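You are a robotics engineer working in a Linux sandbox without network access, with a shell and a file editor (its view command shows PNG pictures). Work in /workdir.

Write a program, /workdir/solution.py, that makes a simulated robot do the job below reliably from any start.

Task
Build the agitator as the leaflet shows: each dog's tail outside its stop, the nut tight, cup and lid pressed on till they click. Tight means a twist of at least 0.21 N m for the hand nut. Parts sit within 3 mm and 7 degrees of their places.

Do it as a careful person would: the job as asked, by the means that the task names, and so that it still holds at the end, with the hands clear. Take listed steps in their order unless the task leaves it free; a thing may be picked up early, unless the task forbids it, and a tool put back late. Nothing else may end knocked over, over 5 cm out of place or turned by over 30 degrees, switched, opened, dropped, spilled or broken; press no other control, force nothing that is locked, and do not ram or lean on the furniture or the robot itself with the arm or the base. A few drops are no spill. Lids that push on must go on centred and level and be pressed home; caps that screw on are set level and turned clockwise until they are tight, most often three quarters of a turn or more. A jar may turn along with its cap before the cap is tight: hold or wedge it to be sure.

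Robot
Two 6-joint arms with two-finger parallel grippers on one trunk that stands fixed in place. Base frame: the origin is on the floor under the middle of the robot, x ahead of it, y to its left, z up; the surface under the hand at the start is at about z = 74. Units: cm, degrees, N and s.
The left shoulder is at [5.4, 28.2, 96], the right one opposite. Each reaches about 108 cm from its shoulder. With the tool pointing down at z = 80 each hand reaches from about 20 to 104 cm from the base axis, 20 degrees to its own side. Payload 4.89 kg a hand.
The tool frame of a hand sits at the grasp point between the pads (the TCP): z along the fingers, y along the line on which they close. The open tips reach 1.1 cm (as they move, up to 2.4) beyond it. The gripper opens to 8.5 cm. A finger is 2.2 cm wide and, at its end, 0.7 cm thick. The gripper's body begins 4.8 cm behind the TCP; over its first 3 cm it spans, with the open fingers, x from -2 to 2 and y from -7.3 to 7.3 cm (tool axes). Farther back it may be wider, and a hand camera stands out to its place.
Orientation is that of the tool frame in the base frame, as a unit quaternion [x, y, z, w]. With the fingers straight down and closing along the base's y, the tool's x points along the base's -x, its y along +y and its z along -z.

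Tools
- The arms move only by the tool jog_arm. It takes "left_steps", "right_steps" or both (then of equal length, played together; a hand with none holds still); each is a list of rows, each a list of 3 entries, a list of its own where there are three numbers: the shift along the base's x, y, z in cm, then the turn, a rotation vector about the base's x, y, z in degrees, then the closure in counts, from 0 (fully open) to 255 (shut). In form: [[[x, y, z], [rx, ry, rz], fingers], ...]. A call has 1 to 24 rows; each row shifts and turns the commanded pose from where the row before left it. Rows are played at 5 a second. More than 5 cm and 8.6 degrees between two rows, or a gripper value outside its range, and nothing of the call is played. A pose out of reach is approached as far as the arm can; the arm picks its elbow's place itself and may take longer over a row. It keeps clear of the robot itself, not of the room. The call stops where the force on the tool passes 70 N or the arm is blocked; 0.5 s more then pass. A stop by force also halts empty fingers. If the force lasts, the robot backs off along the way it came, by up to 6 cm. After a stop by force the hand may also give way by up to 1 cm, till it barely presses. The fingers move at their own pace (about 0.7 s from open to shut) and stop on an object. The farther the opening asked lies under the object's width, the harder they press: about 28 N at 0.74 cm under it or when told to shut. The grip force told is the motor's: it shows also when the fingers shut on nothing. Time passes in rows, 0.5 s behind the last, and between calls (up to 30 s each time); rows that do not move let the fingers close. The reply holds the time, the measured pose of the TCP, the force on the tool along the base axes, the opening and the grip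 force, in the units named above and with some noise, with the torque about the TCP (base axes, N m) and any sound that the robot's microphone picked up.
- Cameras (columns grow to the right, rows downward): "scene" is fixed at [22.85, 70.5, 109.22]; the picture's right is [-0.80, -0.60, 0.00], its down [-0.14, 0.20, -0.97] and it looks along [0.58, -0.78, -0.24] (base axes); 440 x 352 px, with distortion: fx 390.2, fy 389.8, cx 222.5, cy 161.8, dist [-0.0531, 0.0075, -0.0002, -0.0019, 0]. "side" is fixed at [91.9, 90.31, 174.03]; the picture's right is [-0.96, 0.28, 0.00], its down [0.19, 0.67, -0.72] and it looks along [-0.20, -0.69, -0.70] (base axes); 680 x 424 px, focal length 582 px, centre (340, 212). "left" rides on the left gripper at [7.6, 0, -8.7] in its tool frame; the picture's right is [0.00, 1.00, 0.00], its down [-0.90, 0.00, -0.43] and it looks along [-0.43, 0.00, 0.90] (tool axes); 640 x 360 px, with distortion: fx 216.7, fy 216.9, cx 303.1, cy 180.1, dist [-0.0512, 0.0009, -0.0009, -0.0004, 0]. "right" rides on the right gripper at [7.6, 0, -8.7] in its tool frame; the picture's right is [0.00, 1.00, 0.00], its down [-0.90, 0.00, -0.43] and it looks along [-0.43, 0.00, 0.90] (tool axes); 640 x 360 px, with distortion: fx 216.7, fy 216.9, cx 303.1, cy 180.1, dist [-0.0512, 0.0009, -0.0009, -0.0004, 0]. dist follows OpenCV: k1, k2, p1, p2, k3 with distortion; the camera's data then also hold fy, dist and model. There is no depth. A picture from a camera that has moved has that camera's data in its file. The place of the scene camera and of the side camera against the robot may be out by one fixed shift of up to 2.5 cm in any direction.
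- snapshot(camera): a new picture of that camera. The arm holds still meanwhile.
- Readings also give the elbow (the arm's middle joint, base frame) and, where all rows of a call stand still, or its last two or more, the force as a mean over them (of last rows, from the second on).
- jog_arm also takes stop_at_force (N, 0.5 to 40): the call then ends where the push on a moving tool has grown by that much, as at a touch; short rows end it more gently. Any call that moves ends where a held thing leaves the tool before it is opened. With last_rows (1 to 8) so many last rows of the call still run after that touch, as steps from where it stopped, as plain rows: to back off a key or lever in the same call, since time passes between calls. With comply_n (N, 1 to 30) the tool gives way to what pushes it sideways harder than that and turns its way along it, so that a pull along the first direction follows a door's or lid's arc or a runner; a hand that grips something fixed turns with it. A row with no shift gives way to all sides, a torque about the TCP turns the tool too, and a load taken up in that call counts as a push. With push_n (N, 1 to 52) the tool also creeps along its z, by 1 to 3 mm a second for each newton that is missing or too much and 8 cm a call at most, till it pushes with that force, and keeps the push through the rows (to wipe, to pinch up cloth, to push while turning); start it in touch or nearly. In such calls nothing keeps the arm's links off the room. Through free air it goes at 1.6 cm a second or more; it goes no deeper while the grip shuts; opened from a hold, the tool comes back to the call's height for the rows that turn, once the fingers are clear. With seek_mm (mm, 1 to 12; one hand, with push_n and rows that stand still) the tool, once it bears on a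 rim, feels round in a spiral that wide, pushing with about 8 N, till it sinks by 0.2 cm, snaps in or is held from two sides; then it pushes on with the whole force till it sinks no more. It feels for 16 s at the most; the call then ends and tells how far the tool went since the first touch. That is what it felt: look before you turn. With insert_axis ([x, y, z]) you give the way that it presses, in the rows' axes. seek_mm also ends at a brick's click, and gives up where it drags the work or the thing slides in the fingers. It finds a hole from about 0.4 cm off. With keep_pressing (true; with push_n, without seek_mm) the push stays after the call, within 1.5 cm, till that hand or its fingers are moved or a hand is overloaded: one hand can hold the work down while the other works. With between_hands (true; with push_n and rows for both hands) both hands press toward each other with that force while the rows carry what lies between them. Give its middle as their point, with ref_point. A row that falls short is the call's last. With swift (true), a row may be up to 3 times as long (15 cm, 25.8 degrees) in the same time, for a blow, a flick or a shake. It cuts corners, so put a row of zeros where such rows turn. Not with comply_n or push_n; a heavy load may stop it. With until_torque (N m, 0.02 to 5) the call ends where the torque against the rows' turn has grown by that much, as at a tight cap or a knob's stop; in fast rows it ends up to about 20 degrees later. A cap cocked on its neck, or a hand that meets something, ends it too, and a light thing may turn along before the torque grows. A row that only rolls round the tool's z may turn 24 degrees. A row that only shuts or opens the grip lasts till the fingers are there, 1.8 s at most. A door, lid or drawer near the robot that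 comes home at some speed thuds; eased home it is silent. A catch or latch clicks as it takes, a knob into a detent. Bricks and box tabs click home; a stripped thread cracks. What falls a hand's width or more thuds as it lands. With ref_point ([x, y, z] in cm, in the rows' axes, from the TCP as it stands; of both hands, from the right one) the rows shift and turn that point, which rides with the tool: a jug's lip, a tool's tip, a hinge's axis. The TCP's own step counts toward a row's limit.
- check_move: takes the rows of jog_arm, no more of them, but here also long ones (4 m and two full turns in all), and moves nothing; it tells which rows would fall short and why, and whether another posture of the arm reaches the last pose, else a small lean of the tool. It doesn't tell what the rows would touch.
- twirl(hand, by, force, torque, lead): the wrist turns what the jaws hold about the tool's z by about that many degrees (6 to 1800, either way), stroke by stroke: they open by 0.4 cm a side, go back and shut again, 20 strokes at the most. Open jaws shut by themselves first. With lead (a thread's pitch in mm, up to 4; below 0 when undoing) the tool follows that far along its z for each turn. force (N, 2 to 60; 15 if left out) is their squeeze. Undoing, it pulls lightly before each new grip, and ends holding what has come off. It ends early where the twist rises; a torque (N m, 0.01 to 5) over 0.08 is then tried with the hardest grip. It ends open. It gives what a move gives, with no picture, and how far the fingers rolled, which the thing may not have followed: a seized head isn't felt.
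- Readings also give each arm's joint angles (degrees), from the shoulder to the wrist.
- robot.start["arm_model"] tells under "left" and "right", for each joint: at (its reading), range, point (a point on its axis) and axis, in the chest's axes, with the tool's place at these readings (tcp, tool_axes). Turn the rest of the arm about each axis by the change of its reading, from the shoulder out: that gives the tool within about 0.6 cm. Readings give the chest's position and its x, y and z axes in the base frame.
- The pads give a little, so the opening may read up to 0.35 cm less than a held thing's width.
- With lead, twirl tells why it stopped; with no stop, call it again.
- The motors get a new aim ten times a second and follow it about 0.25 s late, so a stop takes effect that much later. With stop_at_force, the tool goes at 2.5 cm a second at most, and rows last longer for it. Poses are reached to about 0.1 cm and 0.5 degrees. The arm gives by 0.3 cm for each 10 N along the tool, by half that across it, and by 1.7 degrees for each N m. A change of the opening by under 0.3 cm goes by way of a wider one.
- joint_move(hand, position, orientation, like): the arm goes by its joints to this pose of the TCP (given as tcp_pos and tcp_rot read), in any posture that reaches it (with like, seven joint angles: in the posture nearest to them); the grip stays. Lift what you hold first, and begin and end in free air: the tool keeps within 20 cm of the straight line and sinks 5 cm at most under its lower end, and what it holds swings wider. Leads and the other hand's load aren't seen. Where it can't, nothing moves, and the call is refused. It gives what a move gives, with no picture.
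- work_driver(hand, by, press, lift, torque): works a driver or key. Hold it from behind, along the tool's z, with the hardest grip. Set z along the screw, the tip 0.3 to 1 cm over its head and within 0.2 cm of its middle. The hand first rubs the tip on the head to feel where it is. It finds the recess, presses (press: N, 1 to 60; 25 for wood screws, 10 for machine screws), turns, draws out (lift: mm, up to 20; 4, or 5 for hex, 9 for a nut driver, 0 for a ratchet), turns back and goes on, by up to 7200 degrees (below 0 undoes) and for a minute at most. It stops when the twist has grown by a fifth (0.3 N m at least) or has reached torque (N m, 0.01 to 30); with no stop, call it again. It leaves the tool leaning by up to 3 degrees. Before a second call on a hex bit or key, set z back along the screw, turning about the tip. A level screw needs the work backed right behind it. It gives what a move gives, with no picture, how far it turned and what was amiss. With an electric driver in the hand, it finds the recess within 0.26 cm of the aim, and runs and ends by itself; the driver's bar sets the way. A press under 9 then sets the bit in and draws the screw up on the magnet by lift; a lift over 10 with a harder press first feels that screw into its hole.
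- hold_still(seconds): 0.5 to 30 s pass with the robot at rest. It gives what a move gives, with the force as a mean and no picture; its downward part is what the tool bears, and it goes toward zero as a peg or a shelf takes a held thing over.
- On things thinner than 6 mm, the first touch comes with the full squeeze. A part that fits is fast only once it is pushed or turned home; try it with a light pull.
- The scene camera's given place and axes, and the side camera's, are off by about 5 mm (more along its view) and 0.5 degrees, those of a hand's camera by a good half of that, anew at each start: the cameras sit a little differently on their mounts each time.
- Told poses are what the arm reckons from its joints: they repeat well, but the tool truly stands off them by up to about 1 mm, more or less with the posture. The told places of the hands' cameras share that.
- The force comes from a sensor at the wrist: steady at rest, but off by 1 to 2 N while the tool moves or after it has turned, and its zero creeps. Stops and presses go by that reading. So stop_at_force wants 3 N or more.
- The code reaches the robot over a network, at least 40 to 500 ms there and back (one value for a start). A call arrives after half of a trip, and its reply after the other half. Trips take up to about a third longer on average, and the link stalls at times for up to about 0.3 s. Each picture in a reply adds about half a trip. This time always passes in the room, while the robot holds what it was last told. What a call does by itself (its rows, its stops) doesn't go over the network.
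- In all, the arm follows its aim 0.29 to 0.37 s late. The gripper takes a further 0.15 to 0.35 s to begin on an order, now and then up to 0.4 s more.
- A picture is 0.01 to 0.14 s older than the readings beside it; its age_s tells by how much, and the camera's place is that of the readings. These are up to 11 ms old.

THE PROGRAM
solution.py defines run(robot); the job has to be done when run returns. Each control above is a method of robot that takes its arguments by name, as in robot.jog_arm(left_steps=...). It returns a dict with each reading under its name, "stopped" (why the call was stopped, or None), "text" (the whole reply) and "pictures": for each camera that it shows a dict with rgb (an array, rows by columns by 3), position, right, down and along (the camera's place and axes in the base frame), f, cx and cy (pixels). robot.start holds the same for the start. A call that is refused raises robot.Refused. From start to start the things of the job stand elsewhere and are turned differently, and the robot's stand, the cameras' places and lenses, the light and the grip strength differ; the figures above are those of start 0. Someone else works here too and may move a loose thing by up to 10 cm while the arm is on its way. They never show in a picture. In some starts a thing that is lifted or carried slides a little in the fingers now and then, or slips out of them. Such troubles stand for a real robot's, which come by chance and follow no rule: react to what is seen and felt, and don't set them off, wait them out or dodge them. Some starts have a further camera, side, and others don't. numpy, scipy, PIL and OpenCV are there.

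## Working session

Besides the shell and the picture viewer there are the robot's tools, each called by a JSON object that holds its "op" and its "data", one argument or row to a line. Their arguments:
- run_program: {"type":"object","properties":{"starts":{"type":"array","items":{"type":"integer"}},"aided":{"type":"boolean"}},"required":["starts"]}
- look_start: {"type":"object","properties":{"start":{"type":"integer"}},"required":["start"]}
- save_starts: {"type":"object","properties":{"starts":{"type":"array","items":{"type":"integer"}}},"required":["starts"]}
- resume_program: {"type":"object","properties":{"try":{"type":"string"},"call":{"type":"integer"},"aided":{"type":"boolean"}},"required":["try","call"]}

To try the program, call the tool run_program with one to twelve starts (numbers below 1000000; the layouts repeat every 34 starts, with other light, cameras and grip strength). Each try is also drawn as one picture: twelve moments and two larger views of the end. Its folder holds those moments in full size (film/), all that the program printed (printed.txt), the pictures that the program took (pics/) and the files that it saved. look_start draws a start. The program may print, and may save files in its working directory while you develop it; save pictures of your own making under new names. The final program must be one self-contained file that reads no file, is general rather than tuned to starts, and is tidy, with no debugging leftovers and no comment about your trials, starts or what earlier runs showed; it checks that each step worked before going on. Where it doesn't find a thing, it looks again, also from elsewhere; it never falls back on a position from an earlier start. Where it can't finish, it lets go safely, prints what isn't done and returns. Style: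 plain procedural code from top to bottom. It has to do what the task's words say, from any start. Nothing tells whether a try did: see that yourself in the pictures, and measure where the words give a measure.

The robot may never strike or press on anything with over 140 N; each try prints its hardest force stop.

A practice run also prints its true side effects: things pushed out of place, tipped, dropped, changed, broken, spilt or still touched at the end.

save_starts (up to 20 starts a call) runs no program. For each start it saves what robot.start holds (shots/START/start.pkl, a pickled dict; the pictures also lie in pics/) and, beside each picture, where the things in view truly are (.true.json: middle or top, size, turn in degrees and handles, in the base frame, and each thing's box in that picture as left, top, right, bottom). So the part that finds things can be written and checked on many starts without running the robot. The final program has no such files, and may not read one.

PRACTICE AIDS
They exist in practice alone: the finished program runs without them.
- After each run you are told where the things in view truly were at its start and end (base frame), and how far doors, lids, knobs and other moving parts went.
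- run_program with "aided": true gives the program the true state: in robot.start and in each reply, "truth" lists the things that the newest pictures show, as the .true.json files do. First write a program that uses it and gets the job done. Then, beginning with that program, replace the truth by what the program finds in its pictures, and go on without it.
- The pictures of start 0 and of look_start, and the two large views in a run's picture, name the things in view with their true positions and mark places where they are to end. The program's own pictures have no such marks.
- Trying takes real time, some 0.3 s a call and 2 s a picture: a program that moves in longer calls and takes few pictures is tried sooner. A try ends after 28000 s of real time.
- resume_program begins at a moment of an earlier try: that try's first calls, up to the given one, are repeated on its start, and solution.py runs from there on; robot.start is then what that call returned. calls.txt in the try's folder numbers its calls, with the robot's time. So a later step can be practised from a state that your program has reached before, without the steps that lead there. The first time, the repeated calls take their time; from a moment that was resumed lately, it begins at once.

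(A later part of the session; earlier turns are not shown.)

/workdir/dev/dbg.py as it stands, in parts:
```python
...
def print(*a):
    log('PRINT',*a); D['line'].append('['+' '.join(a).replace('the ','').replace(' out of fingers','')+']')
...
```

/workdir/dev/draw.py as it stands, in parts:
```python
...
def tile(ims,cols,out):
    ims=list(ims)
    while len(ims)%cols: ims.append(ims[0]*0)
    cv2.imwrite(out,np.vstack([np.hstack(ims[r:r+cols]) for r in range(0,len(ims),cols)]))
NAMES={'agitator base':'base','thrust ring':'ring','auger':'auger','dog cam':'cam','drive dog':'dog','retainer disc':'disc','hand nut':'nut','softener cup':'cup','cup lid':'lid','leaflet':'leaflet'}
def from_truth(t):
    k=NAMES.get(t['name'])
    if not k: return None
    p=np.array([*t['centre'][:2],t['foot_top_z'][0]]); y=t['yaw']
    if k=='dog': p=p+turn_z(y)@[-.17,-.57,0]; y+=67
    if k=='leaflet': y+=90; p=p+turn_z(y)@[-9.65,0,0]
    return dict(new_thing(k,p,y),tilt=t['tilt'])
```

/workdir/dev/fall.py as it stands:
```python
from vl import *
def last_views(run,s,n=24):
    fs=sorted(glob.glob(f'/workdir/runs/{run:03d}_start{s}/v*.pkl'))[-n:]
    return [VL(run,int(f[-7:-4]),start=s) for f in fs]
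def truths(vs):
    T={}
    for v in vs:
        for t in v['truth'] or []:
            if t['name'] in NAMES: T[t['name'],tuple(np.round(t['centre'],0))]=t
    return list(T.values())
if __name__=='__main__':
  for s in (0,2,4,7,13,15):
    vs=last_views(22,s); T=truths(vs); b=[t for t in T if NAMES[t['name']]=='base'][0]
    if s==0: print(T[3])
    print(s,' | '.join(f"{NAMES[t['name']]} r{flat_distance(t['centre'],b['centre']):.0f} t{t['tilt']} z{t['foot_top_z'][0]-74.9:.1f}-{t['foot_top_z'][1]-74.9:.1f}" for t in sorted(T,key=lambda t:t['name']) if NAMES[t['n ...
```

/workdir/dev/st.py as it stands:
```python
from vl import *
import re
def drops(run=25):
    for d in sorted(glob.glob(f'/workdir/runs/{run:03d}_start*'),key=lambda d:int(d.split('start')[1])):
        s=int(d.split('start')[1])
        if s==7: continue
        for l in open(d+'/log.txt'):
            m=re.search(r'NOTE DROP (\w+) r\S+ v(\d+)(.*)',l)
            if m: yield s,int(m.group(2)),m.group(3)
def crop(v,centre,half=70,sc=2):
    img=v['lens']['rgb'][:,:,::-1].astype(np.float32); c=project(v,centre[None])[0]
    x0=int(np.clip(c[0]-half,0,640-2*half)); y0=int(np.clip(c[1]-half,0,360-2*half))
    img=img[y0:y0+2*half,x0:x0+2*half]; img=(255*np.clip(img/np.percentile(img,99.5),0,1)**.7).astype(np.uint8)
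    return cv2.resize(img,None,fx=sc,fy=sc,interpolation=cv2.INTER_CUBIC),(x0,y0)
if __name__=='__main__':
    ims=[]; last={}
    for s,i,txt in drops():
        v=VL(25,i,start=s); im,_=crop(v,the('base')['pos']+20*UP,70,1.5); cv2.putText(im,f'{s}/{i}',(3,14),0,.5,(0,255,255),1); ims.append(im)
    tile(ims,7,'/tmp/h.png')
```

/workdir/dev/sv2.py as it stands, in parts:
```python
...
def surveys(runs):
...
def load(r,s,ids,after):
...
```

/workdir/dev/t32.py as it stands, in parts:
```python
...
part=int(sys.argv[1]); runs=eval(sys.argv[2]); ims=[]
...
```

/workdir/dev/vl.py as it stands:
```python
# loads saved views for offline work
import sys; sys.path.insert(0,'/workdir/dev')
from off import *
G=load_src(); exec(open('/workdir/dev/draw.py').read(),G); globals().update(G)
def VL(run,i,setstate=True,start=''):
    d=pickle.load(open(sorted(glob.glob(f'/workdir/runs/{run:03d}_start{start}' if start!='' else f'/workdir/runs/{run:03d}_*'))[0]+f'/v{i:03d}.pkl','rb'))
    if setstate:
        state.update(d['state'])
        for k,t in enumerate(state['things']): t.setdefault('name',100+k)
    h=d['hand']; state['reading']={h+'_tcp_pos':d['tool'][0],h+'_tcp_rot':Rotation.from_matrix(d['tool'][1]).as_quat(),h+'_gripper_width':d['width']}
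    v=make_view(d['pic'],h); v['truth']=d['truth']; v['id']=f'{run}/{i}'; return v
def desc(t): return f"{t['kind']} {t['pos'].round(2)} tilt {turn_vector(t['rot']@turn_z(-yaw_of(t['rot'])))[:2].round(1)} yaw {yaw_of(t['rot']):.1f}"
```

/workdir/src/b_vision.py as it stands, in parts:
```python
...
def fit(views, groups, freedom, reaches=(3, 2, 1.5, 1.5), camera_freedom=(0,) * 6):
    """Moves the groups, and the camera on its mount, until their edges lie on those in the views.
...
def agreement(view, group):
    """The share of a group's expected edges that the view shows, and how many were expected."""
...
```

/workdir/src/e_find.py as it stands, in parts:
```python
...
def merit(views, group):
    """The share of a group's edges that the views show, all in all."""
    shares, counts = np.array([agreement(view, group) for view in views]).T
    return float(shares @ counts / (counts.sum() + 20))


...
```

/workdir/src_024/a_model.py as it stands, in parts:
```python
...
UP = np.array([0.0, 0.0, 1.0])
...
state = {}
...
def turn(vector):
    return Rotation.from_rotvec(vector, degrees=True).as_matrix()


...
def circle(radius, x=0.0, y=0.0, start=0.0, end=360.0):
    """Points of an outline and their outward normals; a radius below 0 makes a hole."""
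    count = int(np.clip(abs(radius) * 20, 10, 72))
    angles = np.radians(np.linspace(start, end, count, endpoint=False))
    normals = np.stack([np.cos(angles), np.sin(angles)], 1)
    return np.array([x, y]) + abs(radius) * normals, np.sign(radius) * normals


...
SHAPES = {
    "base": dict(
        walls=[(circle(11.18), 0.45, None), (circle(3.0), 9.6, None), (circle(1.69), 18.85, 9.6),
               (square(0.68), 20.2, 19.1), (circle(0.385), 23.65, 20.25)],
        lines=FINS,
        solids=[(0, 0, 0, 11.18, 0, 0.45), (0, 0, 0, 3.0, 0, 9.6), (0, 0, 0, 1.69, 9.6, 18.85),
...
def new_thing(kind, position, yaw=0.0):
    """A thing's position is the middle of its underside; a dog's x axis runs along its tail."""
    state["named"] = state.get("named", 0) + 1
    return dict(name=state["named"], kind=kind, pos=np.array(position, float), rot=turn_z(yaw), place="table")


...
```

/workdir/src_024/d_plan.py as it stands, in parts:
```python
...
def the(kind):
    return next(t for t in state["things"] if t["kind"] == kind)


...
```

View /tmp/h.png

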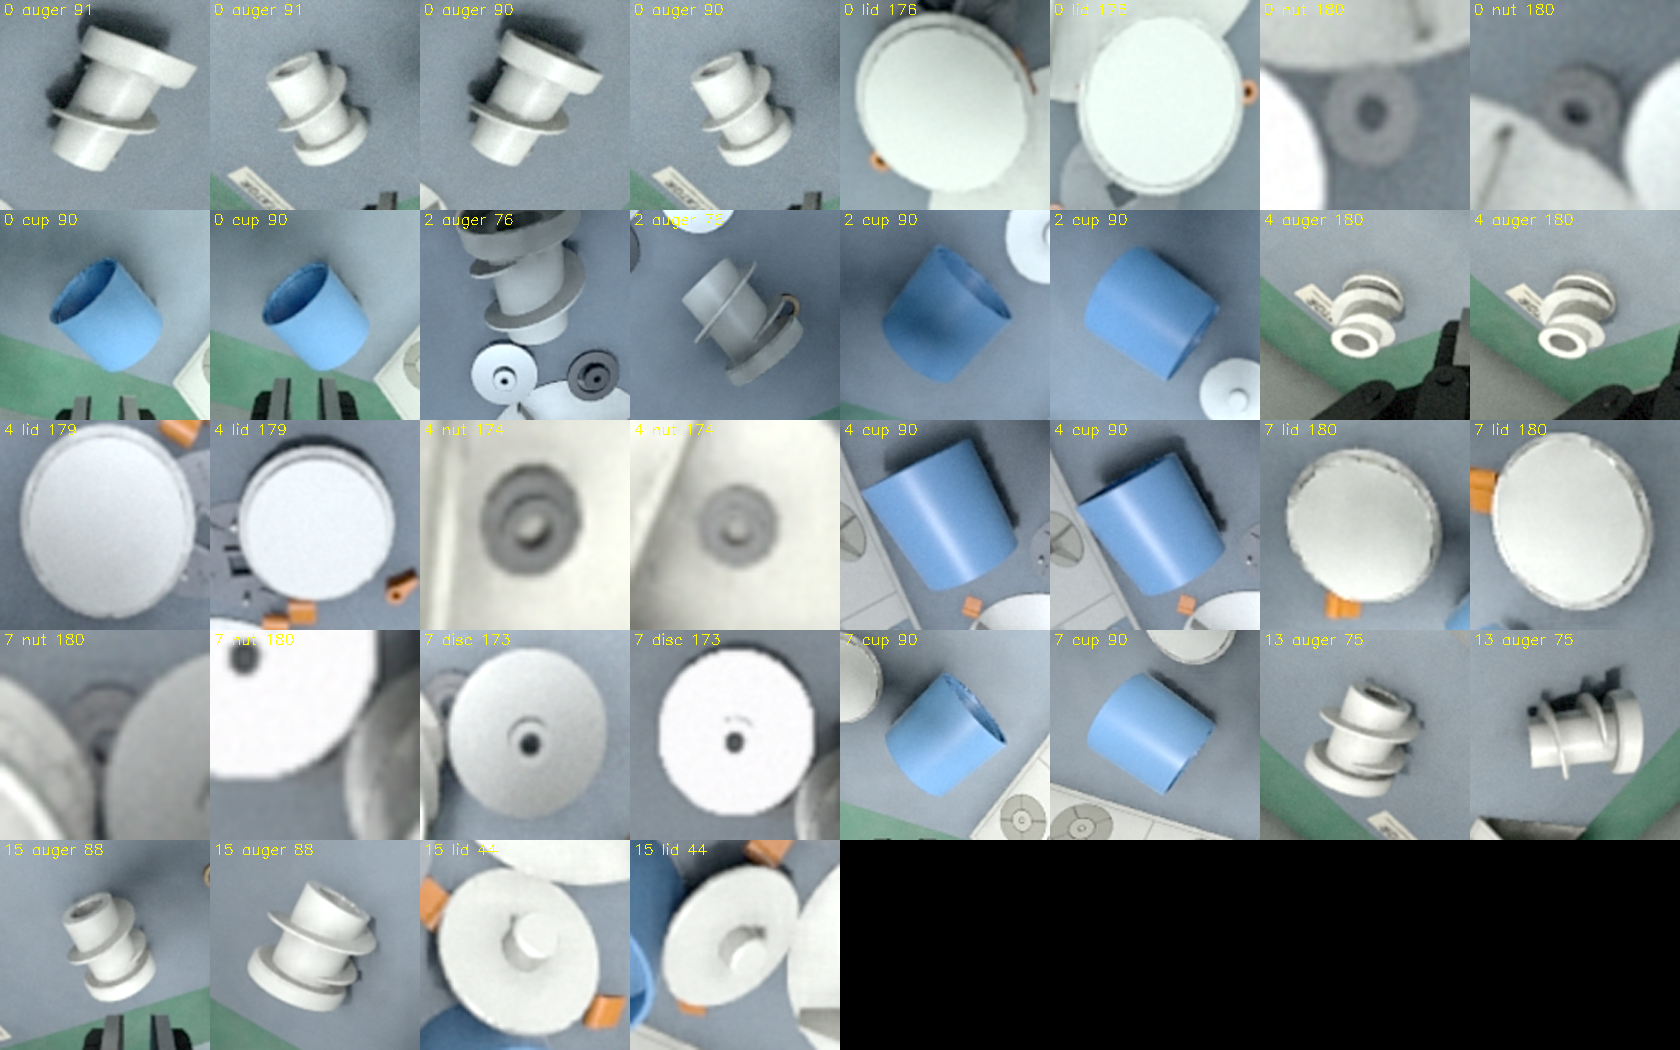

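```bash
cd /workdir && cp -r src src_025
cd dev && cat > t36.py <<'EOF'
from fall import *
def best(vs,part,make,values):
    out=[]
    for x in values:
        SHAPES['probe']=dict(walls=make(x),solids=part['solids']); p=dict(part,kind='probe'); 
        out.append(merit(vs,[p]))
    k=np.argsort(out)[::-1][:3]; return [(np.round(values[i],2).tolist(),round(out[i],2)) for i in k]
for s,k,H in((4,'auger',9.65),(0,'lid',2.3),(4,'lid',2.3),(7,'lid',2.3),(7,'disc',2.18),(0,'nut',1.55),(4,'nut',1.55),(7,'nut',1.55)):
    vs=last_views(22,s); T=truths(vs); t=[t for t in T if NAMES[t['name']]==k][0]; state['things']=[the('base')]
    c=np.array(t['centre']); p=new_thing(k,c+H/2*UP); p['rot']=turn([180,0,0])
    vs=sorted(vs,key=lambda v:np.linalg.norm(v['pos']-c))[:14]
    fit(vs,[[p]],(.3,.3,.1,4,4,0),(5,3,2,1.5)); print(s,k,t['tilt'],(p['pos']-c).round(2),p['rot'][:,2].round(2),round(merit(vs,[p]),2))
    p['solids']=[]
    lo,hi=dict(auger=(1.5,3.4),lid=(4,4.6),disc=(.3,1.4),nut=(.3,1.3))[k]
    V=np.array([(r,z) for r in np.arange(lo,hi,.04) for z in(-.1,-.05,0,.05,.1)])
    if k=='auger': print('  bore',best(vs,p,lambda x:[(circle(x[0]),None,x[1])],V[V[:,0]<2.1])); V=V[V[:,0]>2.1]
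    if k in('nut','disc'): print('  bore',best(vs,p,lambda x:[(circle(x[0]),None,x[1])],V[V[:,0]<.65])); V=V[V[:,0]>.65]
    print('  ',best(vs,p,lambda x:[(circle(x[0]),None,x[1])],V))
EOF
python t36.py
```

```text
4 auger 180 [ 0.42 -0.93  5.02] [-0.06  0.11 -0.99] 0.48
  bore [([1.94, -0.05], 0.34), ([1.9, -0.05], 0.33), ([1.9, -0.1], 0.33)]
   [([2.78, 0.1], 0.3), ([2.66, 0.1], 0.3), ([2.82, 0.1], 0.29)]
0 lid 176 [0.04 0.09 1.15] [-0.03 -0.13 -0.99] 0.84
   [([4.28, 0.05], 0.6), ([4.28, 0.0], 0.6), ([4.28, 0.1], 0.6)]
4 lid 179 [ 0.01 -0.02  1.18] [ 0.06 -0.   -1.  ] 0.87
   [([4.2, 0.1], 0.5), ([4.2, 0.05], 0.5), ([4.2, 0.0], 0.49)]
7 lid 180 [-0.01 -0.17  1.13] [-0.02 -0.03 -1.  ] 0.85
   [([4.24, 0.1], 0.56), ([4.24, 0.0], 0.56), ([4.24, 0.05], 0.55)]
7 disc 173 [-0.1   0.14  1.07] [ 0.05 -0.05 -1.  ] 0.88
  bore [([0.42, 0.1], 0.76), ([0.46, 0.1], 0.75), ([0.42, 0.05], 0.75)]
   [([0.94, -0.1], 0.31), ([1.18, 0.1], 0.31), ([0.94, -0.05], 0.31)]
0 nut 180 [-0.03  0.04  0.74] [-0.01 -0.01 -1.  ] 0.6
  bore [([0.42, 0.05], 0.65), ([0.42, -0.05], 0.64), ([0.42, 0.0], 0.64)]
   [([1.26, 0.05], 0.42), ([1.26, 0.1], 0.42), ([1.26, 0.0], 0.41)]
4 nut 174 [-0.3   0.23  0.77] [ 0.15 -0.1  -0.98] 0.6
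  bore [([0.3, -0.05], 0.48), ([0.3, -0.1], 0.48), ([0.3, 0.1], 0.47)]
   [([0.66, 0.1], 0.39), ([0.66, 0.05], 0.37), ([1.26, 0.0], 0.37)]
7 nut 180 [-0.08  0.15  0.77] [-0.01 -0.04 -1.  ] 0.26
  bore [([0.3, 0.0], 0.25), ([0.34, 0.1], 0.24), ([0.3, 0.05], 0.24)]
   [([0.94, -0.05], 0.25), ([0.94, -0.1], 0.25), ([0.82, -0.1], 0.25)]
```

```bash
cd /workdir/dev && cat > t37.py <<'EOF'
from sv2 import *
from st import crop
ims=[]
for r,s,ids,after in list(surveys([24])):
    if ids[0]!=3 or s not in(112,114,117,120): continue
    vs,T=load(r,s,ids,after); t=[t for t in T if NAMES[t['name']]=='auger'][0]; p=from_truth(t); p['pos'][2]=state['board']
    fit(vs,[[p]],(.3,.3,0,0,0,0)); out=[]
    for x in np.arange(2.2,3.2,.04):
        SHAPES['probe']=dict(walls=[(circle(x),8.2,0.0)],solids=SHAPES['auger']['solids'][:2]); out.append((round(merit(vs,[dict(p,kind='probe')]),2),round(x,2)))
    print(s,sorted(out)[::-1][:3],t)
    vs=sorted(vs,key=lambda v:-agreement(v,[dict(p,kind='probe')])[1])
    for v in vs[:2]: ims.append(crop(v,p['pos']+5*UP,60,3)[0])
tile(ims,4,'/tmp/h.png')
EOF
python t37.py; ls ../runs/005*/ ../runs/006*/ | head -40
```

```text
112 [(0.34, np.float64(2.88)), (0.33, np.float64(2.92)), (0.32, np.float64(2.96))] {'name': 'auger', 'centre': [94.1, 15.0, 79.7], 'size': [9.1, 9.1, 9.7], 'yaw': 120.0, 'tilt': 0, 'foot_top_z': [74.9, 84.6]}
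114 [(0.41, np.float64(2.96)), (0.41, np.float64(2.92)), (0.41, np.float64(2.88))] {'name': 'auger', 'centre': [84.0, 41.6, 79.7], 'size': [9.1, 9.1, 9.7], 'yaw': -16.0, 'tilt': 0, 'foot_top_z': [74.9, 84.6]}
117 [(0.39, np.float64(2.84)), (0.38, np.float64(2.88)), (0.37, np.float64(2.92))] {'name': 'auger', 'centre': [95.8, 28.3, 79.7], 'size': [9.1, 9.1, 9.7], 'yaw': 43.0, 'tilt': 0, 'foot_top_z': [74.9, 84.6]}
120 [(0.34, np.float64(2.64)), (0.33, np.float64(2.76)), (0.33, np.float64(2.72))] {'name': 'auger', 'centre': [88.8, 27.7, 79.7], 'size': [9.1, 9.1, 9.7], 'yaw': 58.0, 'tilt': 0, 'foot_top_z': [74.9, 84.6]}
../runs/005_start0/:
aug_a.pkl
aug_a.png
aug_b.pkl
aug_b.png
aug_top.pkl
aug_top.png
base_a.pkl
base_a.png
base_b.pkl
base_b.png
base_top.pkl
base_top.png
calls.txt
cam_a.pkl
cam_a.png
cam_b.pkl
cam_b.png
cam_c.pkl
cam_c.png
cam_top.pkl
cam_top.png
cup.pkl
cup.png
disc_b.pkl
disc_b.png
disc_top.pkl
disc_top.png
dog_b.pkl
dog_b.png
dog_top.pkl
dog_top.png
film
film.png
l4.pkl
l4.png
l5.pkl
l5.png
l6.pkl
l6.png
```

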